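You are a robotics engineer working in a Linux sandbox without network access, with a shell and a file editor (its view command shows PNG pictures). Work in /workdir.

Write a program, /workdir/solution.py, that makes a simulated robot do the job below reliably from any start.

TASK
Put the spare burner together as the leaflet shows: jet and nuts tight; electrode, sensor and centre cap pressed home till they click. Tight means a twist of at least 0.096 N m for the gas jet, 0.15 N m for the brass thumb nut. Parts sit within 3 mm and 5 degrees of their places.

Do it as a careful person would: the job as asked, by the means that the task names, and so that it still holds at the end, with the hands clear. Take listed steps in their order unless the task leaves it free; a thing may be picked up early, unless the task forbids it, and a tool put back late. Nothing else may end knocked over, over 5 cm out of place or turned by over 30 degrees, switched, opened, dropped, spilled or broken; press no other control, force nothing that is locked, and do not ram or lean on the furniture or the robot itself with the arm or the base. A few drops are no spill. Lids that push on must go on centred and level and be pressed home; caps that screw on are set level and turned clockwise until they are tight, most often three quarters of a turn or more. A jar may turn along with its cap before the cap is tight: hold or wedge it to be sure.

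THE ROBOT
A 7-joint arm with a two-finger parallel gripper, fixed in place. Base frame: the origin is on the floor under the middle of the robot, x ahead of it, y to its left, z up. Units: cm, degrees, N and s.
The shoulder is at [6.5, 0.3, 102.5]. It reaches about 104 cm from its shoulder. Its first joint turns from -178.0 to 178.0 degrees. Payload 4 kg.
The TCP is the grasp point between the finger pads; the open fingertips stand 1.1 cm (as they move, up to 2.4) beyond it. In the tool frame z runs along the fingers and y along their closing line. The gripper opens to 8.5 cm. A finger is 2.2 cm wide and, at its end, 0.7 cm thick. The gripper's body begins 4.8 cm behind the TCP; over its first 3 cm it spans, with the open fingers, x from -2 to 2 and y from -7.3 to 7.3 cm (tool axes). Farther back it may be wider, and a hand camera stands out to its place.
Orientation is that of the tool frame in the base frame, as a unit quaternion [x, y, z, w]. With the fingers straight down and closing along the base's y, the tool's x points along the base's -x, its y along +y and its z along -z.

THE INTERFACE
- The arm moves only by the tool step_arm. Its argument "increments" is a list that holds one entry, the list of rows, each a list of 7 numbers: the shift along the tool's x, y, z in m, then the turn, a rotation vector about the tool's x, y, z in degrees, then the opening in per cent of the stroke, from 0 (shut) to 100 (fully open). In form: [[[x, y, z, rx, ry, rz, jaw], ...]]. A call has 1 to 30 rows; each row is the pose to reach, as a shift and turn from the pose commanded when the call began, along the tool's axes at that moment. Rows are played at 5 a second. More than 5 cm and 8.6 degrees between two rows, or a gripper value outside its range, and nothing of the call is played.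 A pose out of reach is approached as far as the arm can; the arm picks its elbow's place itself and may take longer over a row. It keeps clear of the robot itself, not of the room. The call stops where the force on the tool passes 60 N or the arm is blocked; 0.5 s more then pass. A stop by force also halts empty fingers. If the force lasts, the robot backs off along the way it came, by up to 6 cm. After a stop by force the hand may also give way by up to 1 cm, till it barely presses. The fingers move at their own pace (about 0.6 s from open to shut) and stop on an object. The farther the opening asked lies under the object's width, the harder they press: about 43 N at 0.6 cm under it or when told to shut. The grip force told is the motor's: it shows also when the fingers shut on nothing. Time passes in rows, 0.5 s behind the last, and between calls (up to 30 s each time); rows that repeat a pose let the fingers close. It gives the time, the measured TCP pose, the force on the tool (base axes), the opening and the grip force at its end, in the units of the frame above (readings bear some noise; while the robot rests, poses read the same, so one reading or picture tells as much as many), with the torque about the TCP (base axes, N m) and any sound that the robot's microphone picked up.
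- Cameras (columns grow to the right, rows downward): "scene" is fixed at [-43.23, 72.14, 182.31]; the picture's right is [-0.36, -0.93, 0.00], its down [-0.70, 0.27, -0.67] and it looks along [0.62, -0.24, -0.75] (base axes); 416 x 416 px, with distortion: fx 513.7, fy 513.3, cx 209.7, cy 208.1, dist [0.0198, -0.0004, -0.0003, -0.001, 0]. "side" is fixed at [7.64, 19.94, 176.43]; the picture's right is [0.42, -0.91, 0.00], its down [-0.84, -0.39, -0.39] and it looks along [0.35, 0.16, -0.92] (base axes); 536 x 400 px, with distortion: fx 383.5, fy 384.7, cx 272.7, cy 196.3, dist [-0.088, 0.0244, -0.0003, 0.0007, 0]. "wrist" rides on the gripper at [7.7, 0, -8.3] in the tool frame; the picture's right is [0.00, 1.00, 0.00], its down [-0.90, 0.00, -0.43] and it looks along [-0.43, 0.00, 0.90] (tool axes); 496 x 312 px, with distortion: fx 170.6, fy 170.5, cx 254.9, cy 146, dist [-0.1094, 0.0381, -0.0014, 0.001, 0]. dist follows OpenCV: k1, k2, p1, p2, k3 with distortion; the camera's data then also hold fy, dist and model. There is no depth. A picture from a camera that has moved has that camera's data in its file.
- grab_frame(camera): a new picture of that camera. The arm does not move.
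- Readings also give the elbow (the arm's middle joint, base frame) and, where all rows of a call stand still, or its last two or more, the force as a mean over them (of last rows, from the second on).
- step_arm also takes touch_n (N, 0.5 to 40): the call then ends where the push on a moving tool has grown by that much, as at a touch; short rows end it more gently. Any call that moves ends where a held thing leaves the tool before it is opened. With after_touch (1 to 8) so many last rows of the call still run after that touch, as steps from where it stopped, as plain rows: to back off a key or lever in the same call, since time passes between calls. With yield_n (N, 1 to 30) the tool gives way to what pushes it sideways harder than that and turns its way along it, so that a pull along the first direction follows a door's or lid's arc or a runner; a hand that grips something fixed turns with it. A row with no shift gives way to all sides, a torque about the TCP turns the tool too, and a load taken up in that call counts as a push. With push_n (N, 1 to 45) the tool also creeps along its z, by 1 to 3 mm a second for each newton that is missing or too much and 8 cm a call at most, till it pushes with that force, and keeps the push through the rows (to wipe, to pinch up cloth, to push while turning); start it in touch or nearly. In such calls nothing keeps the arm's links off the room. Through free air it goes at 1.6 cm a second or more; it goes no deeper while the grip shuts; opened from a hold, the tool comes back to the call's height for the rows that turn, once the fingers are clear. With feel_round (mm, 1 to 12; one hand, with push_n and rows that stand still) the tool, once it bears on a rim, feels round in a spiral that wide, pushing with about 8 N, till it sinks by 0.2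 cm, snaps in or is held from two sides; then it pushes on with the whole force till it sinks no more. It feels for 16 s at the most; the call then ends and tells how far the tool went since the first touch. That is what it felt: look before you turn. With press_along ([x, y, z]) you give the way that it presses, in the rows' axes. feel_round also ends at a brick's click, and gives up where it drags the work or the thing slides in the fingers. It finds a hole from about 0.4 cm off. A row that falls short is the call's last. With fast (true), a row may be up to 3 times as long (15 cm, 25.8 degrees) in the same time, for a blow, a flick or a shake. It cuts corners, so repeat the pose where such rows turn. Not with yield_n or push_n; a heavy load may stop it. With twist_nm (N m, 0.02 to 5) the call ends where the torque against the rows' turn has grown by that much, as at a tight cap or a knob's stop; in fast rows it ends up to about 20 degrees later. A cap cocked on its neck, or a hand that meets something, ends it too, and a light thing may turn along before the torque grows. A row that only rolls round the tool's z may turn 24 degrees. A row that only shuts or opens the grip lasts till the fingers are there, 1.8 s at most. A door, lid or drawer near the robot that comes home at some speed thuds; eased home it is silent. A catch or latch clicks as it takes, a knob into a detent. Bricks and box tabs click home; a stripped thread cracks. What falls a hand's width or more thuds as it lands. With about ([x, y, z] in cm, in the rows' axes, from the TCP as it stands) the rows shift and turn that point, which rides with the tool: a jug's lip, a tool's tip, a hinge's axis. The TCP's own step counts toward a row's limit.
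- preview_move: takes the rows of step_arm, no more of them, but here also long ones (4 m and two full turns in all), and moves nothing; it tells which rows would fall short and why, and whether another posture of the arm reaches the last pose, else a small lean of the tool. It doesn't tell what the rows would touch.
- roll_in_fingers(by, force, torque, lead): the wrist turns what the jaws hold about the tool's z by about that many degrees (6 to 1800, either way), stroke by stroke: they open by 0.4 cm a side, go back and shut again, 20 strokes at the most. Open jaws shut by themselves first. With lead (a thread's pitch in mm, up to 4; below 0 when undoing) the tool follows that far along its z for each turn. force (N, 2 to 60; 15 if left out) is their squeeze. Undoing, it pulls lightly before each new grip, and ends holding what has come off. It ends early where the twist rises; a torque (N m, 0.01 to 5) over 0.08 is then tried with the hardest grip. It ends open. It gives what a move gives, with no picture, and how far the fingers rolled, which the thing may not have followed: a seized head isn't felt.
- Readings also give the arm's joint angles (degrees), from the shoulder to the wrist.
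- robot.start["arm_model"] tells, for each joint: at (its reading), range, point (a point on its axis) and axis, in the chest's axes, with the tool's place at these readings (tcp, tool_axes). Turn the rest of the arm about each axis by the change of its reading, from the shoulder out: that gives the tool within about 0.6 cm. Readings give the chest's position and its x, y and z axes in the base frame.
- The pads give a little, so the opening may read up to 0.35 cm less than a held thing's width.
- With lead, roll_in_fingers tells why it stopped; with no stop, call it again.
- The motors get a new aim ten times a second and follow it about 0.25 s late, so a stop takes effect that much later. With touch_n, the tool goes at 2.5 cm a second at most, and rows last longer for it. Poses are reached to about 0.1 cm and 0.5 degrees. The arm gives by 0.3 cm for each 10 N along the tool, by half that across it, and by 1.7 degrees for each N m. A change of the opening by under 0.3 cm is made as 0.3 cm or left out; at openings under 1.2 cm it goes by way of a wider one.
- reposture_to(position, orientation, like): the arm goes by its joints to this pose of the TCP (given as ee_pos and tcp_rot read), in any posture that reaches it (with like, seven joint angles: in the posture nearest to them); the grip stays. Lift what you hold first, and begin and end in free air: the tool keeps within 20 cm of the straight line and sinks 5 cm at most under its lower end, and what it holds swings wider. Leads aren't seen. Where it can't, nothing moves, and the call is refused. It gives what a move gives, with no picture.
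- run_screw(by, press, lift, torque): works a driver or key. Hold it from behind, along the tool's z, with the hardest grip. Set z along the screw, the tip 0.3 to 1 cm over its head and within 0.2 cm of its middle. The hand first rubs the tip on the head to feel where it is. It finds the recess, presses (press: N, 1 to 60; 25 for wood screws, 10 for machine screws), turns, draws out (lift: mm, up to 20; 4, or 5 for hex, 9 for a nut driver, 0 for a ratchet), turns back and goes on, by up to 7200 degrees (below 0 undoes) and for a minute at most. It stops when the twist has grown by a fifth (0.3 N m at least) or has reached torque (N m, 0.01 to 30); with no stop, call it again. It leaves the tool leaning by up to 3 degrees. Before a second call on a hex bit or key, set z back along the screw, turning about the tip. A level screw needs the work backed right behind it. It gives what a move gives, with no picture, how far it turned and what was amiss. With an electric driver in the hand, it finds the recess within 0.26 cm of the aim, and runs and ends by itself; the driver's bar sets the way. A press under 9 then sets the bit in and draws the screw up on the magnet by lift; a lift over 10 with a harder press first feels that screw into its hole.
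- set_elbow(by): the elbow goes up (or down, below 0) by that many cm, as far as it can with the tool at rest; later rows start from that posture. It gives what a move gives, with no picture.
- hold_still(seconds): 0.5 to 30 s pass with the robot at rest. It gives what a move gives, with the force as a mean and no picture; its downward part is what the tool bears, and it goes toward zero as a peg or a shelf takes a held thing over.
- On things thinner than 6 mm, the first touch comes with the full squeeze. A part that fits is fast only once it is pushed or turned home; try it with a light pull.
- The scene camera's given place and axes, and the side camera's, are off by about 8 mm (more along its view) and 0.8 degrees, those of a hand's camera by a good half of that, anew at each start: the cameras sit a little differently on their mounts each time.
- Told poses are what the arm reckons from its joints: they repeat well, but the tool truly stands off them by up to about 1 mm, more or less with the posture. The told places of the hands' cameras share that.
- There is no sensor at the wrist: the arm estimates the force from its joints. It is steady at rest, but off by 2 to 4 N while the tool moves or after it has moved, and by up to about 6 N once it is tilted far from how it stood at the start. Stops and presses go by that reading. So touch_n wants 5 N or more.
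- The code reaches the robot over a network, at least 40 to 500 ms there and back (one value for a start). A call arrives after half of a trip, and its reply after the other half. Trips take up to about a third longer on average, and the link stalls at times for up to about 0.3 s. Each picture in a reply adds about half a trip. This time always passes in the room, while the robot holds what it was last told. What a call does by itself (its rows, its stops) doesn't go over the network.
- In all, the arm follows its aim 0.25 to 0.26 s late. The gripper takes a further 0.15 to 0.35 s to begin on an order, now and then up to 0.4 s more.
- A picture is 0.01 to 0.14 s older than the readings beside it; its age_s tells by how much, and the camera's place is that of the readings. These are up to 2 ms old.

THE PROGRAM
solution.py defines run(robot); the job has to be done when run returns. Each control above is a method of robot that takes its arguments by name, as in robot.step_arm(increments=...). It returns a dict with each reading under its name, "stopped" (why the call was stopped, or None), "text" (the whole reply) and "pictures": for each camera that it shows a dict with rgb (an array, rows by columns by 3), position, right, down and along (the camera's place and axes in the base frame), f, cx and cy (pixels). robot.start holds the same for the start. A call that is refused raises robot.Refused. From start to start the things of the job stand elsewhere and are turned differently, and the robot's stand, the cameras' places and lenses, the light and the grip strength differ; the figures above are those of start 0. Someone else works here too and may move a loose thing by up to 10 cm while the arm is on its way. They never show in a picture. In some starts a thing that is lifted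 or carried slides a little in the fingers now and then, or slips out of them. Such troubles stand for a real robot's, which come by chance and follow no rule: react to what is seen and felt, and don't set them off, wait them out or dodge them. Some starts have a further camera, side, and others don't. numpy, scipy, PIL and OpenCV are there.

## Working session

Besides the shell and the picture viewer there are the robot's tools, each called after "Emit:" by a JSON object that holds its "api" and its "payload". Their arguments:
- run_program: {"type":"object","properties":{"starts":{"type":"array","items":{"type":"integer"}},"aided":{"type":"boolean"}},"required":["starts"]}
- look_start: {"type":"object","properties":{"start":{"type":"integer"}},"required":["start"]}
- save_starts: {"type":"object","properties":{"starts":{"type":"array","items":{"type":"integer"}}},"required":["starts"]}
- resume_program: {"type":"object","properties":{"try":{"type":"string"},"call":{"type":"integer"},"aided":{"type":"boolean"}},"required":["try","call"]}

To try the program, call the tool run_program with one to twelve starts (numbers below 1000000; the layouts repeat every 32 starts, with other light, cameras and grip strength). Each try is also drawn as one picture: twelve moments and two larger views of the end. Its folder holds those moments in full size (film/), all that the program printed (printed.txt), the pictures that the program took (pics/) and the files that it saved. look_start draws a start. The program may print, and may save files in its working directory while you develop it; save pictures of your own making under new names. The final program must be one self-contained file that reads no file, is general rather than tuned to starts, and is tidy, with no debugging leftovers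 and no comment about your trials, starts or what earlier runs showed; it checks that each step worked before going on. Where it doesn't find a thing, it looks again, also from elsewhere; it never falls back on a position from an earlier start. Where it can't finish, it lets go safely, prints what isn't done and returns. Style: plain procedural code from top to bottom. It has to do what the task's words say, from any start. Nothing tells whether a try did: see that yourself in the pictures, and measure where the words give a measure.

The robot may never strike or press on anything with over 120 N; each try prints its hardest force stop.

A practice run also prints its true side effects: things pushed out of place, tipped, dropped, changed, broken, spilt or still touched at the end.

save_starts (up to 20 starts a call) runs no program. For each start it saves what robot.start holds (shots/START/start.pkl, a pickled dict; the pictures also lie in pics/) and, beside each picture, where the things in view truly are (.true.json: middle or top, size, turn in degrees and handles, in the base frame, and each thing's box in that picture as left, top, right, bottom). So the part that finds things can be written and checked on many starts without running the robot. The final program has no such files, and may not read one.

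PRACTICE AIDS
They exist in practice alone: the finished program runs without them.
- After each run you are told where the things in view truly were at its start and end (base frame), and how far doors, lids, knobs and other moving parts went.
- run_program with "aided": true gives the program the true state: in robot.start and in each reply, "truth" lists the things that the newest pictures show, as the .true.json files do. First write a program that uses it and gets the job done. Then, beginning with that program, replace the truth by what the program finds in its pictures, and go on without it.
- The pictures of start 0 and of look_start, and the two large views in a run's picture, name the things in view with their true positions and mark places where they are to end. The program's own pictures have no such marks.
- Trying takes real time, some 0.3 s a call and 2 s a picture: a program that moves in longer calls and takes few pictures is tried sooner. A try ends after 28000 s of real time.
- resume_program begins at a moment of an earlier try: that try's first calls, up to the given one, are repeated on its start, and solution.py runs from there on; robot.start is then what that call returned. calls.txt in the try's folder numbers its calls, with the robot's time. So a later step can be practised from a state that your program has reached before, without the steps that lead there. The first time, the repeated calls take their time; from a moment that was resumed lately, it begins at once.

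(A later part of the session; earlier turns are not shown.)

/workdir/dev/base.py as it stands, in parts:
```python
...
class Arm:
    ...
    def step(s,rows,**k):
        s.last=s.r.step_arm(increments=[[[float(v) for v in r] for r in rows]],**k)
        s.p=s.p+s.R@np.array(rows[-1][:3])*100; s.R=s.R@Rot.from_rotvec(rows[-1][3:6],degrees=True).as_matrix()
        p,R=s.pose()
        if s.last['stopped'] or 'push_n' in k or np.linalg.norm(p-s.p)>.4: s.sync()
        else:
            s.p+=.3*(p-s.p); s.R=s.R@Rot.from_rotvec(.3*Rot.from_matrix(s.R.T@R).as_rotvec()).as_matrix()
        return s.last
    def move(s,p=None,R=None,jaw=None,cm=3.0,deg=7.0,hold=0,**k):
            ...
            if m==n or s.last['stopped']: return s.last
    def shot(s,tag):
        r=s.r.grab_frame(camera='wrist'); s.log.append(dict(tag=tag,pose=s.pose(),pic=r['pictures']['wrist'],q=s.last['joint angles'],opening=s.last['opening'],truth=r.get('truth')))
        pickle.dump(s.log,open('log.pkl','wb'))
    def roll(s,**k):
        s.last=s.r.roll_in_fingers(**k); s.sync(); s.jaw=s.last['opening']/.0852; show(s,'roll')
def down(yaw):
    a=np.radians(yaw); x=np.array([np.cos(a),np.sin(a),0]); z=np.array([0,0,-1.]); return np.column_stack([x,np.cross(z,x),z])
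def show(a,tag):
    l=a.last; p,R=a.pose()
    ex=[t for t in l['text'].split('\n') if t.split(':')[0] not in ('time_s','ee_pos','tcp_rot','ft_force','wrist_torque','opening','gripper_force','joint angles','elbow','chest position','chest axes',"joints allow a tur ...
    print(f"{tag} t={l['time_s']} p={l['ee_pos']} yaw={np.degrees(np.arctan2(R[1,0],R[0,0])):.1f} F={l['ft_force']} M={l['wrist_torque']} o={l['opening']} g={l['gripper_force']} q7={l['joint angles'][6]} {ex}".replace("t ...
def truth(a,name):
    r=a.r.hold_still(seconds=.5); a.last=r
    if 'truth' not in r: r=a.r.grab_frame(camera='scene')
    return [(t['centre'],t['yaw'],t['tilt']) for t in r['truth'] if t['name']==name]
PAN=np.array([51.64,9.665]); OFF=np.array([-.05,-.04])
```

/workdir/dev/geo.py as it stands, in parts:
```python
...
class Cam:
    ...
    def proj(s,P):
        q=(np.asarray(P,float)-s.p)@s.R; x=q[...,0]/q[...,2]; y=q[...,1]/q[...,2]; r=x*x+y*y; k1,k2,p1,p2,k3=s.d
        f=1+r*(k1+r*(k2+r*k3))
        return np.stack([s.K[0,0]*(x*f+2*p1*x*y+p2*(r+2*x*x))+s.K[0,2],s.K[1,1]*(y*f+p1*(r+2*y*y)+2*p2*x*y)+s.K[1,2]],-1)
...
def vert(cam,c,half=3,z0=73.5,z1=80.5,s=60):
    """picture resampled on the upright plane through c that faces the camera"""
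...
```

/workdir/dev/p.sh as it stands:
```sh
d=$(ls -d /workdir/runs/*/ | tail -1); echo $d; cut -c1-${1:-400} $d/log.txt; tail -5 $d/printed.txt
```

Emit:
{"api": "run_program", "payload": {"starts": [3], "aided": true}}

```text
start 3: the program ran to its end; ended at 151 s after 41 calls; force stops 0; side effects: none; picture: runs/009_start3/film.png
truly, at the start (base frame, cm): air sleeve middle [44.3, -12.1, 75.4], turned -156.0 degrees; burner ring middle [53.3, 32.1, 75.5], turned -19.0 degrees; spark guard middle [69.7, -2.6, 77.1], turned -22.0 degrees; gas jet middle [31.7, 1.8, 74.9], turned 71.0 degrees; centre cap middle [34.0, -13.5, 74.7], turned 31.0 degrees; spark electrode middle [62.4, -8.0, 77.0], turned -77.0 degrees; flame sensor middle [63.7, -13.4, 77.1], turned -77.0 degrees; brass thumb nut middle [34.5, -4.6, 75.1], turned 175.0 degrees; brass thumb nut middle [37.1, 30.4, 75.1], turned 155.0 degrees; burner pan middle [51.7, 9.7, 76.5], turned -90.0 degrees; burner leaflet middle [75.6, 27.7, 87.3], turned -90.0 degrees; lamp board middle [43.7, 57.2, 74.8], turned -90.0 degrees; pink filter middle [58.2, 57.2, 74.6], turned -90.0 degrees
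truly, at the end (base frame, cm): air sleeve middle [44.3, -12.1, 75.4], turned -156.0 degrees; burner ring middle [53.3, 32.1, 75.5], turned -19.0 degrees; spark guard middle [69.7, -2.6, 77.1], turned -22.0 degrees; gas jet middle [51.7, 9.7, 76.6], turned 60.0 degrees; centre cap middle [34.0, -13.5, 74.7], turned 31.0 degrees; spark electrode middle [62.4, -8.0, 77.0], turned -77.0 degrees; flame sensor middle [63.7, -13.4, 77.1], turned -77.0 degrees; brass thumb nut middle [34.5, -4.6, 75.1], turned 175.0 degrees; brass thumb nut middle [37.1, 30.4, 75.1], turned 155.0 degrees; burner pan middle [51.7, 9.7, 76.5], turned -90.0 degrees; probe holder middle [63.1, -10.7, 75.0], turned -77.0 degrees; burner leaflet middle [75.6, 27.7, 87.3], turned -90.0 degrees
```

```bash
cd /workdir; sh dev/p.sh
```

```text
/workdir/runs/009_start3/
[([31.7, 1.8, 74.9], 71.0, 0)]
at t=9.6 p=[31.64, 1.72, 76.65] yaw=100.9 F=[1.3, 1.7, 0.1] M=[-0.23, 0.3, -0.1] o=4.23 g=0.0 q7=105.0 []
grip t=11.8 p=[31.65, 1.72, 76.67] yaw=100.9 F=[1.3, 1.6, 0.2] M=[-0.23, 0.32, -0.11] o=2.07 g=11.7 q7=105.0 ['mean force: [1.28, 1.7, 0.13]']
lift t=13.5 p=[31.7, 1.76, 84.0] yaw=100.9 F=[0.0, 1.8, -1.3] M=[-0.25, 0.01, -0.09] o=2.07 g=12.0 q7=101.4 []
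[([31.6, 1.8, 82.2], 71.0, 0)]
over t=18.4 p=[51.59, 9.68, 79.32] yaw=90.2 F=[0.0, 1.7, -0.3] M=[-0.24, 0.03, 0.02] o=2.07 g=11.9 q7=86.3 []
[([51.6, 9.7, 77.6], 61.0, 0)]
touch t=22.3 p=[51.67, 9.67, 78.62] yaw=90.2 F=[0.5, 1.2, 1.1] M=[-0.16, -0.03, -0.04] o=2.07 g=11.2 q7=86.4 ["stopped in row 8: TOUCH"]
[([51.7, 9.7, 76.9], 61.0, 0)]
roll t=31.5 p=[51.59, 9.77, 78.63] yaw=0.2 F=[0.3, 0.9, 0.4] M=[-0.15, 0.05, -0.11] o=3.19 g=0.0 q7=6.7 ['mean force: [0.77, 0.91, 0.27]', 'fingers rolled: 90.0', 'strokes: 2']
[([51.7, 9.7, 76.8], -30.0, 0)]
roll t=40.7 p=[51.64, 9.68, 78.59] yaw=-89.8 F=[-0.4, 1.3, 0.8] M=[-0.23, -0.05, -0.13] o=3.19 g=0.1 q7=-68.8 ['mean force: [0.04, 1.67, 0.38]', 'fingers rolled: 90.0', 'strokes: 2']
[([51.7, 9.7, 76.8], -120.0, 0)]
roll t=49.6 p=[51.68, 9.7, 78.53] yaw=-179.9 F=[0.2, 1.7, 0.8] M=[-0.31, -0.04, -0.08] o=3.19 g=0.0 q7=-148.3 ['mean force: [0.09, 1.56, 0.48]', 'fingers rolled: 90.0', 'strokes: 2']
[([51.7, 9.7, 76.7], 150.0, 0)]
roll t=71.2 p=[51.67, 9.69, 78.58] yaw=-149.9 F=[0.4, 1.4, -0.3] M=[-0.12, 0.2, -0.18] o=3.19 g=0.1 q7=-123.7 ['mean force: [0.64, 1.56, -0.89]', 'fingers rolled: 90.0', 'strokes: 2']
[([51.7, 9.7, 76.7], 60.0, 0)]
roll t=86.6 p=[51.75, 9.68, 78.6] yaw=180.0 F=[0.2, 1.4, 1.1] M=[-0.18, -0.01, -0.01] o=3.19 g=0.0 q7=-149.9 ['mean force: [0.18, 1.18, 1.16]', 'fingers rolled: 90.0', 'strokes: 2']
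[([51.7, 9.7, 76.7], -30.0, 0)]
roll t=108.3 p=[51.71, 9.68, 78.61] yaw=-150.0 F=[0.3, 2.5, 1.2] M=[-0.33, 0.04, -0.14] o=3.19 g=0.1 q7=-125.2 ['mean force: [0.3, 2.5, 1.14]', 'fingers rolled: 90.0', 'strokes: 2']
[([51.7, 9.7, 76.6], -120.0, 0)]
roll t=123.5 p=[51.69, 9.68, 78.56] yaw=179.9 F=[0.1, 2.0, 0.3] M=[-0.31, -0.04, -0.12] o=3.19 g=0.1 q7=-150.4 ['mean force: [0.11, 2.08, 0.2]', 'fingers rolled: 90.0', 'strokes: 2']
[([51.7, 9.7, 76.6], 150.0, 0)]
roll t=145.4 p=[51.68, 9.66, 78.53] yaw=-149.9 F=[1.1, 1.4, 0.9] M=[-0.28, 0.21, -0.15] o=3.19 g=0.1 q7=-125.4 ['mean force: [1.24, 1.38, 0.89]', 'fingers rolled: 90.0', 'strokes: 2']
[([51.7, 9.7, 76.6], 60.0, 0)]
[([51.7, 9.7, 76.6], 60.0, 0)]
```

```bash
cd /workdir; tail -8 runs/009_start3/calls.txt; cat dev/base.py > solution.py; cat >> solution.py <<'E'
def run(robot):
    a=Arm(robot); a.jaw=40; t=time.time()
    a.move([*PAN,82],jaw=40); a.move(R=down(150)); a.move([*PAN,78.35],cm=1)
    for i in range(4):
        a.roll(by=720,lead=1.5,torque=.12,force=15); print(truth(a,'gas jet'),time.time()-t)
        if 'tight' in a.last['text']: break
    a.shot('end')
    a.move(jaw=45,hold=2); a.move([*PAN,82]); a.shot('up'); print(truth(a,'gas jet'))
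E
```

```text
34 124.7 s hold_still
35 145.4 s roll_in_fingers
36 146.6 s hold_still
37 146.8 s grab_frame
38 148.7 s step_arm
39 149.8 s step_arm
40 150.0 s grab_frame
41 151.3 s hold_still
```

Emit:
{"api": "resume_program", "payload": {"try": "runs/009_start3", "call": 39, "aided": true}}

```text
start 3: the program ran to its end; ended at 238 s after 16 calls; force stops 0; side effects: none; picture: runs/010_start3/film.png
truly, at the start (base frame, cm): air sleeve middle [44.3, -12.1, 75.4], turned -156.0 degrees; burner ring middle [53.3, 32.1, 75.5], turned -19.0 degrees; spark guard middle [69.7, -2.6, 77.1], turned -22.0 degrees; gas jet middle [31.7, 1.8, 74.9], turned 71.0 degrees; centre cap middle [34.0, -13.5, 74.7], turned 31.0 degrees; spark electrode middle [62.4, -8.0, 77.0], turned -77.0 degrees; flame sensor middle [63.7, -13.4, 77.1], turned -77.0 degrees; brass thumb nut middle [34.5, -4.6, 75.1], turned 175.0 degrees; brass thumb nut middle [37.1, 30.4, 75.1], turned 155.0 degrees; burner pan middle [51.7, 9.7, 76.5], turned -90.0 degrees; burner leaflet middle [75.6, 27.7, 87.3], turned -90.0 degrees; lamp board middle [43.7, 57.2, 74.8], turned -90.0 degrees; pink filter middle [58.2, 57.2, 74.6], turned -90.0 degrees
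truly, at the end (base frame, cm): air sleeve middle [44.3, -12.1, 75.4], turned -156.0 degrees; burner ring middle [53.3, 32.1, 75.5], turned -19.0 degrees; spark guard middle [69.7, -2.6, 77.1], turned -22.0 degrees; gas jet middle [51.7, 9.7, 76.4], turned 62.0 degrees; centre cap middle [34.0, -13.5, 74.7], turned 31.0 degrees; spark electrode middle [62.4, -8.0, 77.0], turned -77.0 degrees; flame sensor middle [63.7, -13.4, 77.1], turned -77.0 degrees; brass thumb nut middle [34.5, -4.6, 75.1], turned 175.0 degrees; brass thumb nut middle [37.1, 30.4, 75.1], turned 155.0 degrees; burner pan middle [51.7, 9.7, 76.5], turned -90.0 degrees; probe holder middle [63.1, -10.7, 75.0], turned -77.0 degrees; burner leaflet middle [75.6, 27.7, 87.3], turned -90.0 degrees
```

```bash
cd /workdir; sh dev/p.sh
```

```text
/workdir/runs/010_start3/
roll t=194.2 p=[51.69, 9.65, 78.21] yaw=-141.5 F=[0.2, 1.6, -0.4] M=[-0.19, 0.22, -0.19] o=3.19 g=0.0 q7=-116.4 ['mean force: [0.25, 1.74, -0.46]', 'fingers rolled: 312.0', 'strokes: 4', 'stopped: the twist at the wrist rose to the torque asked for']
[([51.7, 9.6, 76.4], 68.0, 0)] 68.05413794517517
roll t=206.8 p=[51.7, 9.66, 78.21] yaw=-144.8 F=[0.9, 1.1, -0.2] M=[-0.12, 0.24, -0.09] o=3.19 g=0.1 q7=-119.2 ['mean force: [0.9, 1.14, -0.2]', 'fingers rolled: 2.0', 'strokes: 2', 'stopped: the twist at the wrist rose to the torque asked for']
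[([51.7, 9.6, 76.4], 65.0, 0)] 87.59179997444153
roll t=219.7 p=[51.7, 9.67, 78.21] yaw=-146.8 F=[1.0, 1.3, 0.1] M=[-0.22, 0.15, -0.02] o=3.19 g=0.0 q7=-120.9 ['mean force: [1.07, 1.25, 0.1]', 'fingers rolled: 2.0', 'strokes: 2', 'stopped: the twist at the wrist rose to the torque asked for']
[([51.7, 9.6, 76.4], 63.0, 0)] 105.67608642578125
roll t=232.2 p=[51.69, 9.66, 78.21] yaw=-148.7 F=[1.8, 1.1, 1.3] M=[-0.16, 0.17, -0.13] o=3.19 g=0.1 q7=-122.6 ['mean force: [1.7, 1.16, 1.23]', 'fingers rolled: 1.0', 'strokes: 2', 'stopped: the twist at the wrist rose to the torque asked for']
[([51.7, 9.7, 76.4], 62.0, 0)] 123.93590235710144
[([51.7, 9.7, 76.4], 62.0, 0)]
```

```bash
cd /workdir; cat >> dev/base.py <<'E'
def ext(w): return 1.1+np.sqrt(5.7**2-(w/2-.55)**2)-4.33
def J(w): return float(np.clip(w/.0852,0,100))
def pick(a,name,w,tip,yaw,k=0,under=.6,room=2.0,xy=None):
    j=np.array(truth(a,name)[k][0][:2])+OFF if xy is None else xy
    a.move([*j,86],down(yaw),jaw=J(w+room)); a.shot(name+' far')
    a.move([*j,74+tip+ext(w)],cm=2); a.shot(name+' pre')
    a.move(jaw=J(w-under),hold=2); show(a,'grip'); a.shot(name+' grip')
    a.move([*j,86]); a.shot(name+' lift'); print(truth(a,name))
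E
cat dev/base.py > solution.py; cat >> solution.py <<'E'
def run(robot):
    a=Arm(robot); a.jaw=40; t=time.time()
    a.move([*PAN,82],jaw=40); a.move(R=down(150)); a.move([*PAN,78.35],cm=1)
    for i in range(2):
        a.move(jaw=J(1.7),hold=2); show(a,'shut')
        a.step([[0,0,.0001*(k+1),0,0,24*(k+1),a.jaw] for k in range(10)],twist_nm=.1); show(a,'turn'); print(truth(a,'gas jet'))
        if a.last['stopped']: break
        a.move(jaw=J(3.2),hold=1)
        y=np.degrees(np.arctan2(a.R[1,0],a.R[0,0])); y0=truth(a,'gas jet')[0][1]+90; y0=150-(150-y0)%60; n=(y0-y)%360
        a.step([[0,0,0,0,0,-n/12*(k+1),a.jaw] for k in range(12)]); show(a,'back')
    a.move(jaw=0,hold=2); show(a,'hard')
    for i in range(10):
        a.step([[0,0,0,0,0,2*(k+1),a.jaw] for k in range(2)]+[[0,0,0,0,0,4,a.jaw]]*3); show(a,'more'); print(truth(a,'gas jet'))
    a.move(jaw=45,hold=2); a.move([*PAN,86]); print(truth(a,'gas jet'))
    pick(a,'air sleeve',3.8,1.2,70)
    a.move([*PAN,86],down(90)); a.move([*PAN,81.3]); a.shot('over')
    a.move([*PAN,77.5],cm=.4,touch_n=5); show(a,'touch'); a.shot('touch'); print(truth(a,'air sleeve'))
    a.move(jaw=J(5.5),hold=2); a.move([*PAN,86]); a.shot('up'); print(truth(a,'air sleeve'))
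    for name,d in (('spark electrode',-7.8),('flame sensor',7.8)):
        pick(a,name,1.3,2.3,103)
        T=PAN+[d,0]
        a.move([*T,86],down(90)); a.move([*T,81.5]); a.shot('over')
        a.move([*T,79],cm=.2,touch_n=6); show(a,'touch'); a.shot('touch'); print(truth(a,name))
        for f in (10,20,30):
            a.step([[0,0,0,0,0,0,a.jaw]]*5,push_n=f); show(a,f'push {f}'); print(truth(a,name))
            if 'click' in a.last['text']: break
        a.shot('pressed')
        a.move(jaw=J(3),hold=2); a.move([*T,86]); a.shot('up'); print(truth(a,name))
E
```

```text
(no output)
```

Emit:
{"api": "resume_program", "payload": {"try": "runs/009_start3", "call": 39, "aided": true}}

```text
start 3: the program crashed; ended at 174 s after 15 calls; force stops 0; side effects: none; picture: runs/011_start3/film.png
truly, at the start (base frame, cm): air sleeve middle [44.3, -12.1, 75.4], turned -156.0 degrees; burner ring middle [53.3, 32.1, 75.5], turned -19.0 degrees; spark guard middle [69.7, -2.6, 77.1], turned -22.0 degrees; gas jet middle [31.7, 1.8, 74.9], turned 71.0 degrees; centre cap middle [34.0, -13.5, 74.7], turned 31.0 degrees; spark electrode middle [62.4, -8.0, 77.0], turned -77.0 degrees; flame sensor middle [63.7, -13.4, 77.1], turned -77.0 degrees; brass thumb nut middle [34.5, -4.6, 75.1], turned 175.0 degrees; brass thumb nut middle [37.1, 30.4, 75.1], turned 155.0 degrees; burner pan middle [51.7, 9.7, 76.5], turned -90.0 degrees; burner leaflet middle [75.6, 27.7, 87.3], turned -90.0 degrees; lamp board middle [43.7, 57.2, 74.8], turned -90.0 degrees; pink filter middle [58.2, 57.2, 74.6], turned -90.0 degrees
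truly, at the end (base frame, cm): air sleeve middle [44.3, -12.1, 75.4], turned -156.0 degrees; burner ring middle [53.3, 32.1, 75.5], turned -19.0 degrees; spark guard middle [69.7, -2.6, 77.1], turned -22.0 degrees; gas jet middle [51.7, 9.7, 76.6], turned 45.0 degrees; centre cap middle [34.0, -13.5, 74.7], turned 31.0 degrees; spark electrode middle [62.4, -8.0, 77.0], turned -77.0 degrees; flame sensor middle [63.7, -13.4, 77.1], turned -77.0 degrees; brass thumb nut middle [34.5, -4.6, 75.1], turned 175.0 degrees; brass thumb nut middle [37.1, 30.4, 75.1], turned 155.0 degrees; burner pan middle [51.7, 9.7, 76.5], turned -90.0 degrees; probe holder middle [63.1, -10.7, 75.0], turned -77.0 degrees; burner leaflet middle [75.6, 27.7, 87.3], turned -90.0 degrees
Traceback (most recent call last):
  File "solution.py", line 65, in run
    a.step([[0,0,0,0,0,-n/12*(k+1),a.jaw] for k in range(12)]); show(a,'back')
    ~~~~~~^^^^^^^^^^^^^^^^^^^^^^^^^^^^^^^^^^^^^^^^^^^^^^^^^^^^
  File "solution.py", line 13, in step
    s.last=s.r.step_arm(increments=[[[float(v) for v in r] for r in rows]],**k)
           ~~~~~~~~~~~~^^^^^^^^^^^^^^^^^^^^^^^^^^^^^^^^^^^^^^^^^^^^^^^^^^^^^^^^
Refused: row 1 steps farther than a row can; nothing moved
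```

```bash
cd /workdir; sh dev/p.sh
```

```text
/workdir/runs/011_start3/
shut t=157.2 p=[51.69, 9.67, 78.34] yaw=149.9 F=[2.2, 3.1, 1.4] M=[-0.22, 0.03, -0.12] o=2.07 g=12.3 q7=-173.0 ['mean force: [1.02, 2.28, 1.37]']
turn t=158.4 p=[51.69, 9.67, 78.33] yaw=146.8 F=[1.9, 2.2, 0.7] M=[-0.15, 0.13, -0.02] o=2.07 g=12.2 q7=-174.4 ['out of reach, approached as far as the arm can: row 1 (row 1: joint 7 at its end (1 is at the shoulder); short by 0.0 cm and 10.0 degrees)', 'stopped in row 1: the torque grew by the amount asked; the commanded pose is now the measured one']
[([51.7, 9.7, 76.6], 57.0, 0)]
back t=165.5 p=[51.69, 9.67, 78.33] yaw=146.8 F=[0.9, 1.0, 0.7] M=[-0.15, 0.16, -0.04] o=3.25 g=0.1 q7=-174.4 []
shut t=167.2 p=[51.69, 9.67, 78.33] yaw=146.6 F=[0.9, 1.1, 0.7] M=[-0.13, 0.16, -0.03] o=2.07 g=11.5 q7=-174.4 ['mean force: [0.93, 1.02, 0.73]']
turn t=170.0 p=[51.66, 9.67, 78.39] yaw=134.6 F=[0.5, 1.8, 1.0] M=[-0.21, 0.22, -0.1] o=2.07 g=11.3 q7=-175.2 ['out of reach, approached as far as the arm can: row 1 (row 1: joint 7 at its end (1 is at the shoulder); short by 0.0 cm and 12.0 degrees)']
[([51.7, 9.7, 76.6], 45.0, 0)]
           ~~~~~~~~~~~~^^
Refused: row 1 steps farther than a row can; nothing moved
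```

```bash
cd /workdir; python3 - <<'E'
s=open('dev/base.py').read()
s=s.replace("""    def shot(s,tag):""","""    def yaw(s):
        y=np.degrees(np.arctan2(s.R[1,0],s.R[0,0])); g=np.degrees(np.arctan2(s.p[1],s.p[0]-6.5))+s.last['joint angles'][6]
        return y+360*round((g-y)/360)
    def spin(s,yaw):
        d=s.yaw()-yaw; n=int(np.ceil(abs(d)/24))
        if n: s.step([[0,0,0,0,0,d*(k+1)/n,s.jaw] for k in range(n)])
    def shot(s,tag):""")
open('dev/base.py','w').write(s)
t=open('solution.py').read(); t=t[t.index('def run(robot)'):]
t=t.replace("a.move(R=down(150))","a.spin(150)").replace("""        a.step([[0,0,0,0,0,-n/12*(k+1),a.jaw] for k in range(12)]); show(a,'back')""","        a.spin(y0); show(a,'back')")
t=t.replace("a.move([*PAN,86]); print(truth(a,'gas jet'))","a.move([*PAN,86]); a.spin(90); print(truth(a,'gas jet'))")
open('solution.py','w').write(s+t)
E
```

```text
(no output)
```

Emit:
{"api": "resume_program", "payload": {"try": "runs/009_start3", "call": 39, "aided": true}}

```text
start 3: the program ran to its end; ended at 309 s after 114 calls; force stops 0; side effects: none; picture: runs/012_start3/film.png
truly, at the start (base frame, cm): air sleeve middle [44.3, -12.1, 75.4], turned -156.0 degrees; burner ring middle [53.3, 32.1, 75.5], turned -19.0 degrees; spark guard middle [69.7, -2.6, 77.1], turned -22.0 degrees; gas jet middle [31.7, 1.8, 74.9], turned 71.0 degrees; centre cap middle [34.0, -13.5, 74.7], turned 31.0 degrees; spark electrode middle [62.4, -8.0, 77.0], turned -77.0 degrees; flame sensor middle [63.7, -13.4, 77.1], turned -77.0 degrees; brass thumb nut middle [34.5, -4.6, 75.1], turned 175.0 degrees; brass thumb nut middle [37.1, 30.4, 75.1], turned 155.0 degrees; burner pan middle [51.7, 9.7, 76.5], turned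 -90.0 degrees; burner leaflet middle [75.6, 27.7, 87.3], turned -90.0 degrees; lamp board middle [43.7, 57.2, 74.8], turned -90.0 degrees; pink filter middle [58.2, 57.2, 74.6], turned -90.0 degrees
truly, at the end (base frame, cm): air sleeve middle [51.7, 9.7, 76.3], turned -136.0 degrees; burner ring middle [53.3, 32.1, 75.5], turned -19.0 degrees; spark guard middle [69.7, -2.6, 77.1], turned -22.0 degrees; gas jet middle [51.7, 9.7, 76.4], turned 98.0 degrees; centre cap middle [34.0, -13.5, 74.7], turned 31.0 degrees; spark electrode middle [43.9, 9.7, 78.1], turned -90.0 degrees; flame sensor middle [59.5, 9.7, 78.2], turned -90.0 degrees; brass thumb nut middle [34.5, -4.6, 75.1], turned 175.0 degrees; brass thumb nut middle [37.1, 30.4, 75.1], turned 155.0 degrees; burner pan middle [51.7, 9.7, 76.5], turned -90.0 degrees; probe holder middle [63.0, -10.7, 75.0], turned -77.0 degrees; burner leaflet middle [75.6, 27.7, 87.3], turned -90.0 degrees
```

```bash
cd /workdir; sh dev/p.sh
```

```text
/workdir/runs/012_start3/
shut t=159.5 p=[51.65, 9.69, 78.3] yaw=150.0 F=[0.4, 1.7, 1.1] M=[-0.14, 0.13, -0.11] o=2.07 g=11.4 q7=86.7 ['mean force: [0.49, 1.75, 1.0]']
turn t=161.3 p=[51.66, 9.72, 78.27] yaw=108.0 F=[1.2, 2.3, -0.4] M=[-0.22, 0.0, -0.03] o=2.07 g=12.1 q7=60.2 ['stopped in row 3: the torque grew by the amount asked; the commanded pose is now the measured one']
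[([51.7, 9.7, 76.5], 18.0, 0)]
back t=166.2 p=[51.67, 9.71, 78.27] yaw=108.1 F=[1.1, 2.4, -0.4] M=[-0.34, 0.12, -0.02] o=3.25 g=0.1 q7=60.8 []
shut t=167.9 p=[51.67, 9.71, 78.27] yaw=108.1 F=[1.1, 2.4, -0.5] M=[-0.35, 0.12, -0.02] o=2.07 g=11.9 q7=60.9 ['mean force: [1.13, 2.33, -0.46]']
turn t=171.8 p=[51.66, 9.61, 78.19] yaw=-132.6 F=[0.8, -1.7, 0.6] M=[-0.26, 0.08, -0.13] o=2.07 g=12.1 q7=-97.2 []
[([51.7, 9.7, 76.4], 138.0, 0)]
back t=179.4 p=[51.72, 9.64, 78.14] yaw=108.2 F=[0.5, 1.2, -0.7] M=[-0.23, 0.09, -0.01] o=3.25 g=0.0 q7=62.0 []
hard t=181.1 p=[51.69, 9.69, 78.16] yaw=108.2 F=[0.4, 1.4, 1.1] M=[-0.26, 0.07, -0.05] o=2.07 g=29.7 q7=61.9 ['mean force: [0.59, 1.51, 0.74]']
more t=182.8 p=[51.69, 9.69, 78.16] yaw=104.2 F=[1.1, 2.5, 0.0] M=[-0.35, 0.15, -0.1] o=2.07 g=30.6 q7=58.7 ['mean force: [1.2, 2.41, 0.05]']
[([51.7, 9.7, 76.4], 134.0, 0)]
more t=185.8 p=[51.69, 9.69, 78.16] yaw=100.1 F=[0.9, 2.4, 0.9] M=[-0.31, 0.23, -0.09] o=2.07 g=29.2 q7=55.4 ['mean force: [0.96, 2.41, 0.8]']
[([51.7, 9.7, 76.4], 130.0, 0)]
more t=188.7 p=[51.7, 9.69, 78.16] yaw=96.2 F=[1.7, 1.6, 1.0] M=[-0.37, 0.17, -0.09] o=2.07 g=29.5 q7=52.2 ['mean force: [1.59, 1.57, 0.87]']
[([51.7, 9.7, 76.4], 126.0, 0)]
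more t=191.6 p=[51.7, 9.69, 78.16] yaw=91.9 F=[-0.2, 0.4, 0.9] M=[-0.15, -0.14, -0.13] o=2.07 g=29.6 q7=49.0 ['mean force: [0.02, 0.47, 0.93]']
[([51.7, 9.7, 76.4], 122.0, 0)]
more t=194.6 p=[51.7, 9.69, 78.16] yaw=88.3 F=[1.1, 1.2, 0.8] M=[-0.2, 0.19, -0.09] o=2.07 g=30.2 q7=46.0 ['mean force: [1.2, 1.25, 0.75]']
[([51.7, 9.7, 76.4], 118.0, 0)]
more t=197.5 p=[51.71, 9.7, 78.15] yaw=83.9 F=[0.7, 1.1, -0.1] M=[-0.26, 0.13, -0.15] o=2.07 g=29.9 q7=42.5 ['mean force: [0.75, 1.08, 0.01]']
[([51.7, 9.7, 76.4], 114.0, 0)]
more t=200.4 p=[51.71, 9.7, 78.15] yaw=80.3 F=[1.1, 1.4, 0.7] M=[-0.26, 0.15, -0.04] o=2.07 g=30.0 q7=39.7 ['mean force: [1.15, 1.4, 0.68]']
[([51.7, 9.7, 76.4], 110.0, 0)]
more t=203.4 p=[51.71, 9.7, 78.15] yaw=75.9 F=[0.7, 1.4, 1.0] M=[-0.13, 0.11, -0.03] o=2.07 g=29.8 q7=36.3 ['mean force: [0.71, 1.33, 1.05]']
[([51.7, 9.7, 76.4], 106.0, 0)]
more t=206.3 p=[51.72, 9.69, 78.15] yaw=72.2 F=[0.5, 2.5, 0.1] M=[-0.33, 0.1, -0.18] o=2.07 g=29.5 q7=33.4 ['mean force: [0.4, 2.47, 0.19]']
[([51.7, 9.7, 76.4], 102.0, 0)]
more t=209.2 p=[51.72, 9.69, 78.15] yaw=68.2 F=[-0.4, 2.1, 0.1] M=[-0.33, -0.04, -0.14] o=2.07 g=29.5 q7=30.3 ['mean force: [-0.28, 2.01, 0.17]']
[([51.7, 9.7, 76.4], 98.0, 0)]
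[([51.7, 9.7, 76.4], 98.0, 0)]
grip t=223.7 p=[44.2, -12.11, 77.48] yaw=70.0 F=[0.9, 2.1, 0.4] M=[-0.35, 0.09, -0.07] o=3.67 g=14.3 q7=45.2 ['mean force: [0.92, 2.03, 0.44]']
[([44.2, -12.1, 83.9], -156.0, 0)]
touch t=233.4 p=[51.72, 9.68, 78.36] yaw=89.6 F=[0.2, 1.5, 1.4] M=[-0.19, 0.09, -0.16] o=3.67 g=15.2 q7=39.4 ["stopped in row 10: TOUCH"]
[([51.7, 9.7, 76.3], -136.0, 0)]
[([51.7, 9.7, 76.3], -136.0, 0)]
grip t=247.5 p=[62.38, -8.02, 78.83] yaw=103.0 F=[0.7, 1.0, 0.0] M=[-0.14, 0.0, -0.12] o=1.29 g=17.6 q7=79.7 ['mean force: [0.75, 1.03, -0.02]']
[([62.4, -8.0, 84.3], -77.0, 1)]
touch t=257.9 p=[43.88, 9.64, 79.79] yaw=90.2 F=[0.8, 1.4, 2.6] M=[-0.27, 0.04, -0.2] o=1.29 g=17.6 q7=32.3 ["stopped in row 11: TOUCH"]
[([43.9, 9.7, 78.1], -90.0, 1)]
push 10 t=261.2 p=[43.92, 9.65, 79.78] yaw=90.2 F=[-0.9, 0.8, 8.9] M=[-0.28, 0.06, -0.18] o=1.29 g=17.7 q7=32.3 ['mean force: [-0.86, 0.75, 8.58]']
[([43.9, 9.7, 78.1], -90.0, 1)]
push 20 t=264.1 p=[43.9, 9.65, 79.34] yaw=90.1 F=[-1.0, 1.7, 16.5] M=[-0.28, 0.29, 0.0] o=1.29 g=17.7 q7=31.8 ['mean force: [-2.04, 0.76, 15.38]']
[([43.9, 9.7, 78.1], -89.0, 1)]
push 30 t=267.1 p=[43.91, 9.65, 79.34] yaw=90.2 F=[-3.3, 0.4, 30.1] M=[-0.28, 0.45, -0.01] o=1.29 g=17.8 q7=31.9 ['mean force: [-3.37, 0.24, 28.67]']
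[([43.9, 9.7, 78.1], -89.0, 1)]
[([43.9, 9.7, 78.1], -90.0, 0)]
grip t=282.5 p=[63.6, -13.4, 78.63] yaw=103.1 F=[-0.1, 1.9, 0.0] M=[-0.26, -0.05, -0.02] o=1.29 g=17.1 q7=87.2 ['mean force: [-0.06, 1.88, -0.13]']
[([63.6, -13.4, 83.8], -77.0, 0)]
touch t=292.6 p=[59.48, 9.7, 80.3] yaw=90.1 F=[0.8, 2.4, 1.9] M=[-0.37, 0.16, -0.05] o=1.29 g=17.3 q7=49.4 ["stopped in row 10: TOUCH"]
[([59.5, 9.7, 78.2], -90.0, 1)]
push 10 t=295.9 p=[59.52, 9.69, 80.28] yaw=90.2 F=[-0.8, 2.8, 9.5] M=[-0.38, 0.18, -0.05] o=1.29 g=17.0 q7=49.4 ['mean force: [-0.72, 2.7, 8.22]']
[([59.5, 9.7, 78.2], -90.0, 0)]
push 20 t=298.9 p=[59.54, 9.72, 79.35] yaw=90.2 F=[-2.9, 1.1, 15.1] M=[-0.31, 0.13, 0.03] o=1.29 g=17.5 q7=49.0 ['mean force: [-1.39, 1.4, 12.13]']
[([59.5, 9.7, 78.2], -90.0, 0)]
push 30 t=301.8 p=[59.54, 9.72, 79.35] yaw=90.2 F=[-5.7, -0.7, 28.8] M=[-0.35, 0.31, 0.04] o=1.29 g=17.0 q7=49.0 ['mean force: [-5.93, -0.49, 27.58]']
[([59.5, 9.7, 78.2], -90.0, 0)]
[([59.5, 9.7, 78.2], -90.0, 0)]
```

```bash
cd /workdir; cat >> dev/geo.py <<'E'
def flat(cam,c,z,half=3,s=60,yaw=0,halfy=None,g=.7):
    halfy=halfy or half
    u,v=np.meshgrid(np.arange(-half,half,1/s),np.arange(halfy,-halfy,-1/s)); a=np.radians(yaw)
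    P=np.stack([c[0]+u*np.cos(a)-v*np.sin(a),c[1]+u*np.sin(a)+v*np.cos(a),z+0*u],-1); uv=cam.proj(P).astype(np.float32)
    im=cv2.remap(cam.rgb[:,:,::-1].copy(),uv[...,0],uv[...,1],cv2.INTER_CUBIC)
    im=(255*(im/255.)**g).astype(np.uint8)
    for k in np.arange(-int(half),half,1.):
        cv2.circle(im,(int((half+k)*s),int(halfy*s)),1,(0,0,255),-1); cv2.circle(im,(int(half*s),int((halfy+k)*s)),1,(0,0,255),-1)
    return im
E
cat > dev/prof.py <<'E'
import sys; sys.path.insert(0,'dev')
from geo import *; import pickle
cal=np.load('dev/cal3.npy'); L=pickle.load(open('runs/006_start3/log.pkl','rb')); L2=pickle.load(open('runs/007_start3/log.pkl','rb'))
c=np.array([53.25,32.06])
A=flat(Cam(L[31]['pic'],cal),c,74.3,10,40,-19,6.5); B=flat(Cam(L[31]['pic'],cal),c,75.6,10,40,-19,6.5)
V=vert(Cam(L2[4]['pic'],cal),c,half=10,z0=70,z1=79,s=40); V2=vert(Cam(L2[7]['pic'],cal),c,half=10,z0=70,z1=79,s=40)
V2=vert(Cam(L2[3]['pic'],cal),c,half=10,z0=70,z1=79,s=40)
cv2.imwrite('dev/v.png',np.vstack([np.hstack([A,B]),np.hstack([V,V2])]))
E
python3 dev/prof.py
```

```text
(no output)
```

View /workdir/dev/v.png

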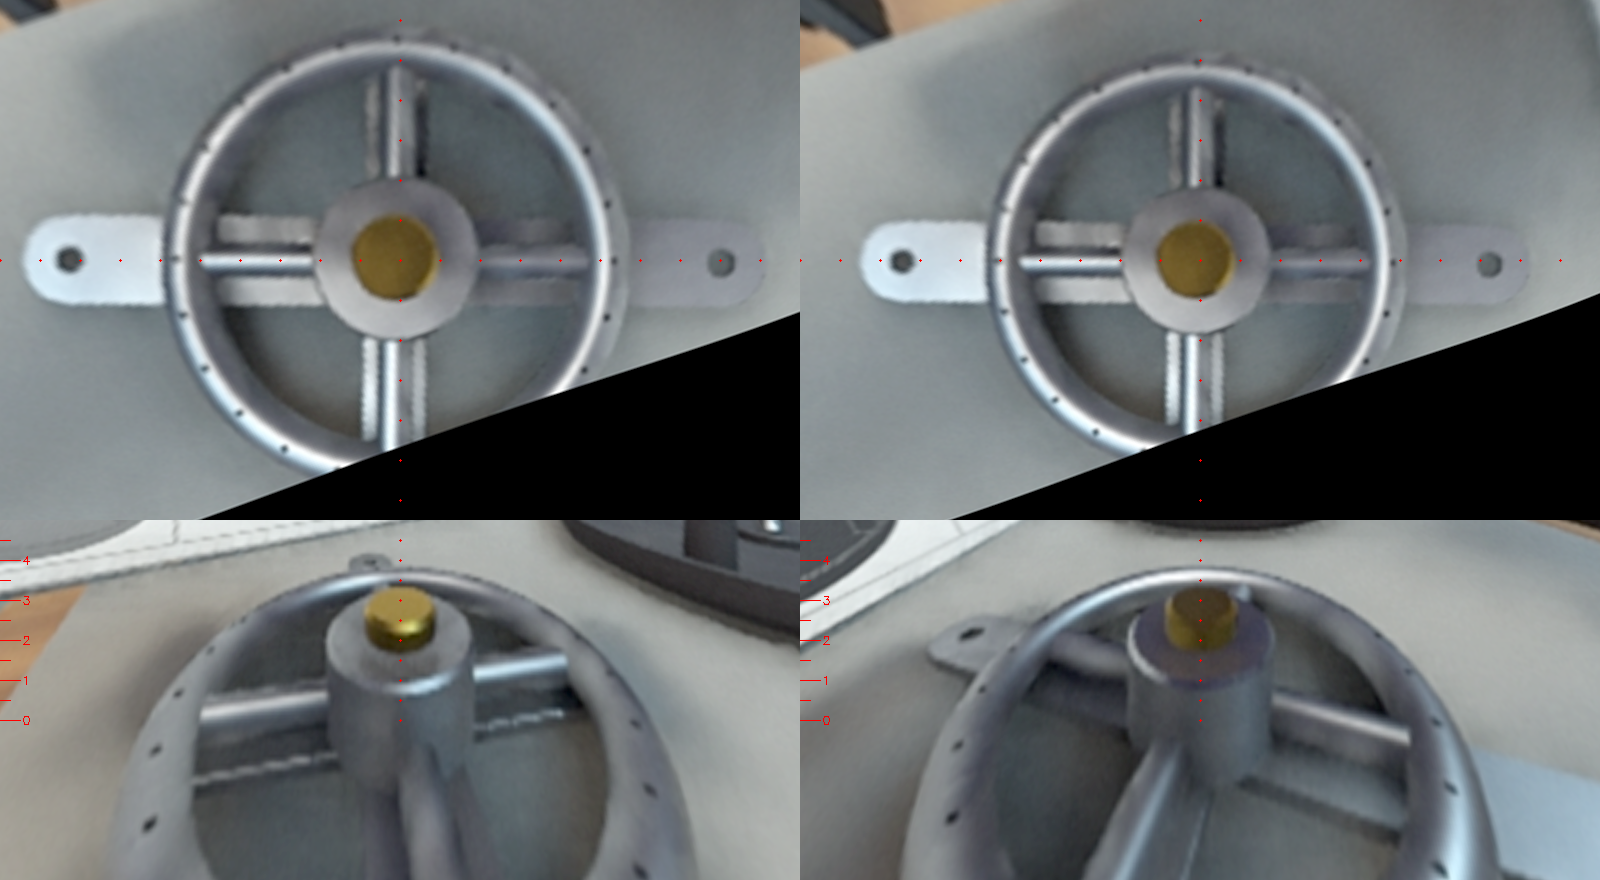

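```bash
cd /workdir; cat > dev/prof.py <<'E'
import sys; sys.path.insert(0,'dev')
from geo import *; import pickle
cal=np.load('dev/cal3.npy'); L=pickle.load(open('runs/006_start3/log.pkl','rb'))
p=np.array([51.637,9.665])
for i,s in ((0,1),(1,1),(10,-1),(11,-1)):
    c=Cam(L[i]['pic'],cal); im=flat(c,p+[0,8*s],79,.7,100,g=1).astype(float).mean(2); m=im>(im.max()+np.median(im))/2; y,x=np.nonzero(m)
    print(i,x.mean()/100-.7,8*s+.7-y.mean()/100,np.sqrt(m.sum()/np.pi)/100)
E
python3 dev/prof.py
cat dev/base.py > solution.py; cat >> solution.py <<'E'
def press(a,name,fs):
    for f in fs:
        a.step([[0,0,0,0,0,0,a.jaw]]*4,push_n=f); show(a,f'push {f}'); print(truth(a,name))
        if 'click' in a.last['text']: break
def run(robot):
    a=Arm(robot)
    a.move([45,10,90],down(90))
    pick(a,'air sleeve',3.8,1.2,90)
    a.move([*PAN,86],down(90)); a.move([*PAN,79.5])
    a.move([*PAN,77.5],cm=.4,touch_n=5); show(a,'touch')
    a.move(jaw=J(5.5),hold=2); a.move([*PAN,86]); print(truth(a,'air sleeve'))
    for name,d in (('spark electrode',-7.8),('flame sensor',7.8)):
        pick(a,name,1.3,2.4,103,under=1.3)
        T=PAN+[d,0]
        a.move([*T,86],down(90)); a.move([*T,81.7]); a.shot('over')
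        a.move([*T,79],cm=.3,touch_n=6); show(a,'touch'); print(truth(a,name))
        press(a,name,(12,16,20,24,28,32))
        a.move(jaw=J(3),hold=2); a.move([*T,86]); a.shot('up'); print(truth(a,name))
    pick(a,'burner ring',3.6,1.5,71,under=3)
    a.move([*PAN,86],down(0)); a.move([*PAN,83.3]); a.shot('over'); print(truth(a,'burner ring'))
    a.move([*PAN,80.5],cm=.2,touch_n=6); show(a,'touch'); a.shot('touch'); print(truth(a,'burner ring'))
    a.move(jaw=J(5.5),hold=2); a.move([*PAN,86]); a.shot('up'); print(truth(a,'burner ring'))
E
```

```text
0 0.035182534001431676 8.182133142448102 0.21087411197175332
1 0.028381670533642822 8.137894431554523 0.23425760260466577
10 -0.05399144689950097 -8.194825374198146 0.21132647025771722
11 -0.04716133942161327 -8.147884322678843 0.20451386027492144
```

Emit:
{"api": "run_program", "payload": {"starts": [3], "aided": true}}

```text
start 3: the program ran to its end; ended at 129 s after 100 calls; force stops 0; side effects: none; picture: runs/013_start3/film.png
truly, at the start (base frame, cm): air sleeve middle [44.3, -12.1, 75.4], turned -156.0 degrees; burner ring middle [53.3, 32.1, 75.5], turned -19.0 degrees; spark guard middle [69.7, -2.6, 77.1], turned -22.0 degrees; gas jet middle [31.7, 1.8, 74.9], turned 71.0 degrees; centre cap middle [34.0, -13.5, 74.7], turned 31.0 degrees; spark electrode middle [62.4, -8.0, 77.0], turned -77.0 degrees; flame sensor middle [63.7, -13.4, 77.1], turned -77.0 degrees; brass thumb nut middle [34.5, -4.6, 75.1], turned 175.0 degrees; brass thumb nut middle [37.1, 30.4, 75.1], turned 155.0 degrees; burner pan middle [51.7, 9.7, 76.5], turned -90.0 degrees; burner leaflet middle [75.6, 27.7, 87.3], turned -90.0 degrees; lamp board middle [43.7, 57.2, 74.8], turned -90.0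 degrees; pink filter middle [58.2, 57.2, 74.6], turned -90.0 degrees
truly, at the end (base frame, cm): air sleeve middle [51.7, 9.6, 76.3], turned -159.0 degrees; burner ring middle [51.6, 9.7, 79.3], turned -90.0 degrees; spark guard middle [69.7, -2.6, 77.1], turned -22.0 degrees; gas jet middle [31.7, 1.8, 74.9], turned 71.0 degrees; centre cap middle [34.0, -13.5, 74.7], turned 31.0 degrees; spark electrode middle [43.9, 9.7, 78.0], turned -89.0 degrees; flame sensor middle [59.5, 9.7, 78.2], turned -81.0 degrees; brass thumb nut middle [34.5, -4.6, 75.1], turned 175.0 degrees; brass thumb nut middle [37.1, 30.4, 75.1], turned 155.0 degrees; burner pan middle [51.7, 9.7, 76.5], turned -90.0 degrees; probe holder middle [62.8, -10.7, 75.0], turned -75.0 degrees; burner leaflet middle [75.6, 27.7, 87.3], turned -90.0 degrees
```

```bash
cd /workdir; sh dev/p.sh
```

```text
/workdir/runs/013_start3/
grip t=10.9 p=[44.26, -12.12, 77.54] yaw=90.1 F=[0.5, 1.3, 1.1] M=[-0.16, 0.07, -0.1] o=3.75 g=17.2 q7=118.9 ['mean force: [0.55, 1.5, 1.08]']
[([44.2, -12.2, 83.9], -156.0, 0)]
touch t=19.5 p=[51.68, 9.66, 78.45] yaw=90.0 F=[0.0, 0.7, 1.4] M=[-0.03, -0.02, 0.05] o=3.75 g=16.6 q7=87.1 ["stopped in row 5: TOUCH"]
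[([51.7, 9.6, 76.3], -159.0, 0)]
grip t=31.2 p=[62.26, -8.06, 78.94] yaw=102.7 F=[1.2, 1.3, 0.8] M=[-0.14, 0.1, -0.09] o=1.29 g=30.0 q7=116.0 ['mean force: [0.95, 1.27, 0.58]']
[([62.4, -8.0, 84.1], -76.0, 1)]
touch t=40.6 p=[43.85, 9.64, 79.97] yaw=90.4 F=[1.2, 1.2, 0.4] M=[-0.33, 0.08, -0.12] o=1.29 g=29.9 q7=84.7 ["stopped in row 8: TOUCH"]
[([43.9, 9.7, 78.1], -89.0, 0)]
push 12 t=43.4 p=[43.88, 9.62, 79.84] yaw=90.3 F=[-0.3, -0.1, 9.5] M=[-0.38, 0.12, -0.14] o=1.29 g=29.2 q7=84.7 ['mean force: [-0.93, 0.31, 9.88]', 'heard: snap']
[([43.9, 9.7, 78.0], -89.0, 0)]
push 16 t=46.1 p=[43.88, 9.62, 79.84] yaw=90.3 F=[-1.9, -0.6, 16.3] M=[-0.4, 0.16, -0.14] o=1.29 g=29.2 q7=84.6 ['mean force: [-1.67, -0.55, 15.58]']
[([43.9, 9.7, 78.0], -89.0, 0)]
push 20 t=48.9 p=[43.88, 9.62, 79.83] yaw=90.3 F=[-2.3, -0.8, 18.4] M=[-0.42, 0.17, -0.14] o=1.29 g=29.7 q7=84.6 ['mean force: [-2.47, -0.75, 19.08]']
[([43.9, 9.7, 78.0], -89.0, 0)]
push 24 t=51.6 p=[43.88, 9.66, 79.65] yaw=90.3 F=[-3.3, -2.1, 21.9] M=[-0.17, 0.21, -0.2] o=1.29 g=29.8 q7=84.6 ['mean force: [-3.21, -1.4, 21.77]']
[([43.9, 9.7, 78.0], -89.0, 0)]
push 28 t=54.3 p=[43.91, 9.66, 79.32] yaw=90.4 F=[-4.9, -0.3, 27.9] M=[-0.3, 0.24, -0.15] o=1.29 g=29.5 q7=84.9 ['mean force: [-4.32, -0.24, 24.55]']
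[([43.9, 9.7, 78.0], -89.0, 0)]
push 32 t=57.1 p=[43.91, 9.66, 79.32] yaw=90.4 F=[-6.0, -0.5, 32.6] M=[-0.31, 0.28, -0.13] o=1.29 g=29.6 q7=84.9 ['mean force: [-5.86, -0.44, 31.87]']
[([43.9, 9.7, 78.0], -89.0, 0)]
[([43.9, 9.7, 78.0], -89.0, 0)]
grip t=71.3 p=[63.55, -13.48, 78.88] yaw=102.7 F=[1.1, 1.2, 0.7] M=[-0.13, 0.17, -0.18] o=1.29 g=29.7 q7=119.9 ['mean force: [0.95, 1.18, 0.66]']
[([63.5, -13.4, 84.3], -75.0, 0)]
touch t=80.7 p=[59.47, 9.66, 79.9] yaw=90.3 F=[-0.5, 0.6, 1.7] M=[-0.08, -0.01, -0.25] o=1.29 g=30.2 q7=86.7 ["stopped in row 8: TOUCH"]
[([59.5, 9.7, 78.2], -87.0, 0)]
push 12 t=83.4 p=[59.51, 9.66, 79.88] yaw=90.2 F=[-3.3, -0.5, 12.6] M=[-0.12, 0.05, -0.25] o=1.29 g=29.8 q7=86.6 ['mean force: [-2.54, -0.15, 9.76]']
[([59.5, 9.7, 78.2], -87.0, 0)]
push 16 t=86.2 p=[59.5, 9.67, 79.79] yaw=90.2 F=[-4.0, 0.0, 14.3] M=[-0.16, 0.13, -0.25] o=1.29 g=29.9 q7=86.6 ['mean force: [-3.92, -0.29, 14.13]']
[([59.5, 9.7, 78.2], -86.0, 1)]
push 20 t=88.9 p=[59.5, 9.68, 79.46] yaw=90.3 F=[-2.8, 0.3, 16.9] M=[-0.11, 0.25, -0.15] o=1.29 g=29.6 q7=86.7 ['mean force: [-3.1, 0.06, 16.18]']
[([59.5, 9.7, 78.1], -82.0, 1)]
push 24 t=91.7 p=[59.5, 9.68, 79.31] yaw=90.3 F=[-5.1, -0.5, 24.3] M=[-0.14, 0.33, -0.09] o=1.29 g=29.7 q7=86.6 ['mean force: [-4.42, -0.34, 21.97]']
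[([59.5, 9.7, 78.1], -81.0, 1)]
push 28 t=94.4 p=[59.51, 9.68, 79.31] yaw=90.3 F=[-6.3, -0.8, 27.8] M=[-0.15, 0.38, -0.06] o=1.29 g=29.7 q7=86.6 ['mean force: [-6.06, -0.72, 27.01]']
[([59.5, 9.7, 78.1], -81.0, 1)]
push 32 t=97.1 p=[59.51, 9.68, 79.31] yaw=90.3 F=[-8.0, -1.2, 32.8] M=[-0.15, 0.48, -0.06] o=1.29 g=29.7 q7=86.6 ['mean force: [-7.57, -1.02, 31.42]']
[([59.5, 9.7, 78.1], -81.0, 1)]
[([59.5, 9.7, 78.2], -81.0, 0)]
grip t=111.3 p=[53.33, 32.14, 77.78] yaw=70.8 F=[0.2, 1.9, 2.8] M=[-0.16, 0.48, -0.01] o=3.61 g=29.9 q7=46.0 ['mean force: [0.27, 1.8, 1.87]']
[([53.3, 31.9, 83.7], -19.0, 0)]
[([51.6, 9.7, 81.1], -90.0, 0)]
touch t=123.2 p=[51.69, 9.69, 81.5] yaw=-0.1 F=[1.2, 1.6, -2.0] M=[-0.25, 0.04, 0.11] o=3.61 g=30.0 q7=11.6 ["stopped in row 12: TOUCH"]
[([51.6, 9.7, 79.3], -90.0, 0)]
[([51.6, 9.7, 79.3], -90.0, 0)]
```

```bash
cd /workdir; tail -3 runs/013_start3/calls.txt; cat >> dev/base.py <<'E'
def press(a,name,fs):
    for f in fs:
        a.step([[0,0,0,0,0,0,a.jaw]]*4,push_n=f); show(a,f'push {f}'); print(truth(a,name))
        if 'heard' in a.last['text'] or 'heard' in LOGF_last(): break
def LOGF_last(): return open('log.txt').read().split('\n')[-3]
E
cat dev/base.py > solution.py; cat >> solution.py <<'E'
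def run(robot):
    a=Arm(robot); a.jaw=0
    T=PAN+[7.8,0]
    a.move([*T,86],down(90),jaw=0); a.move([*T,83.7]); a.shot('over')
    a.move([*T,82],cm=.2,touch_n=5); show(a,'touch'); print(truth(a,'flame sensor'))
    press(a,'flame sensor',(8,12,16,20,24,28,32,36))
    a.move([*T,86])
    N='brass thumb nut'
    pick(a,N,2.5,1.1,90,k=1,under=2)
    T=PAN+[0,8.15]
    a.move([*T,86],down(90)); a.move([*T,83]); a.shot('over'); print(truth(a,N))
    a.move([*T,81],cm=.2,touch_n=5); show(a,'touch'); a.shot('touch'); print(truth(a,N))
    a.spin(90)
    for i in range(3):
        a.roll(by=720,lead=1.5,torque=.2,force=15); print(truth(a,N))
        if 'stopped' in a.last['text']: break
    a.shot('end')
    a.move(jaw=45,hold=2); a.move([*T,86]); a.spin(90); a.shot('up')
    pick(a,'centre cap',4.8,.3,90,under=3)
    a.move([*PAN,86],down(90)); a.move([*PAN,83.8]); a.shot('over'); print(truth(a,'centre cap'))
    a.move([*PAN,81.5],cm=.2,touch_n=5); show(a,'touch'); a.shot('touch'); print(truth(a,'centre cap'))
    press(a,'centre cap',(8,12,16,20))
    a.move(jaw=J(6.5),hold=2); a.move([*PAN,86]); a.shot('up'); print(truth(a,'centre cap'))
    pick(a,'spark guard',2.9,4.5,120,under=2)
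    T=PAN+[-7.8,0]
    a.move([*a.p[:2],91]); a.move([*T,91],down(0)); a.move([*T,88]); a.shot('over'); print(truth(a,'spark guard'))
    a.move([*T,81],cm=.4,touch_n=5); show(a,'touch'); a.shot('touch'); print(truth(a,'spark guard'))
    a.move(jaw=J(4.5),hold=2); a.move([*T,88]); a.shot('up'); print(truth(a,'spark guard'))
E
```

```text
98 127.8 s step_arm
99 128.0 s grab_frame
100 129.3 s hold_still
```

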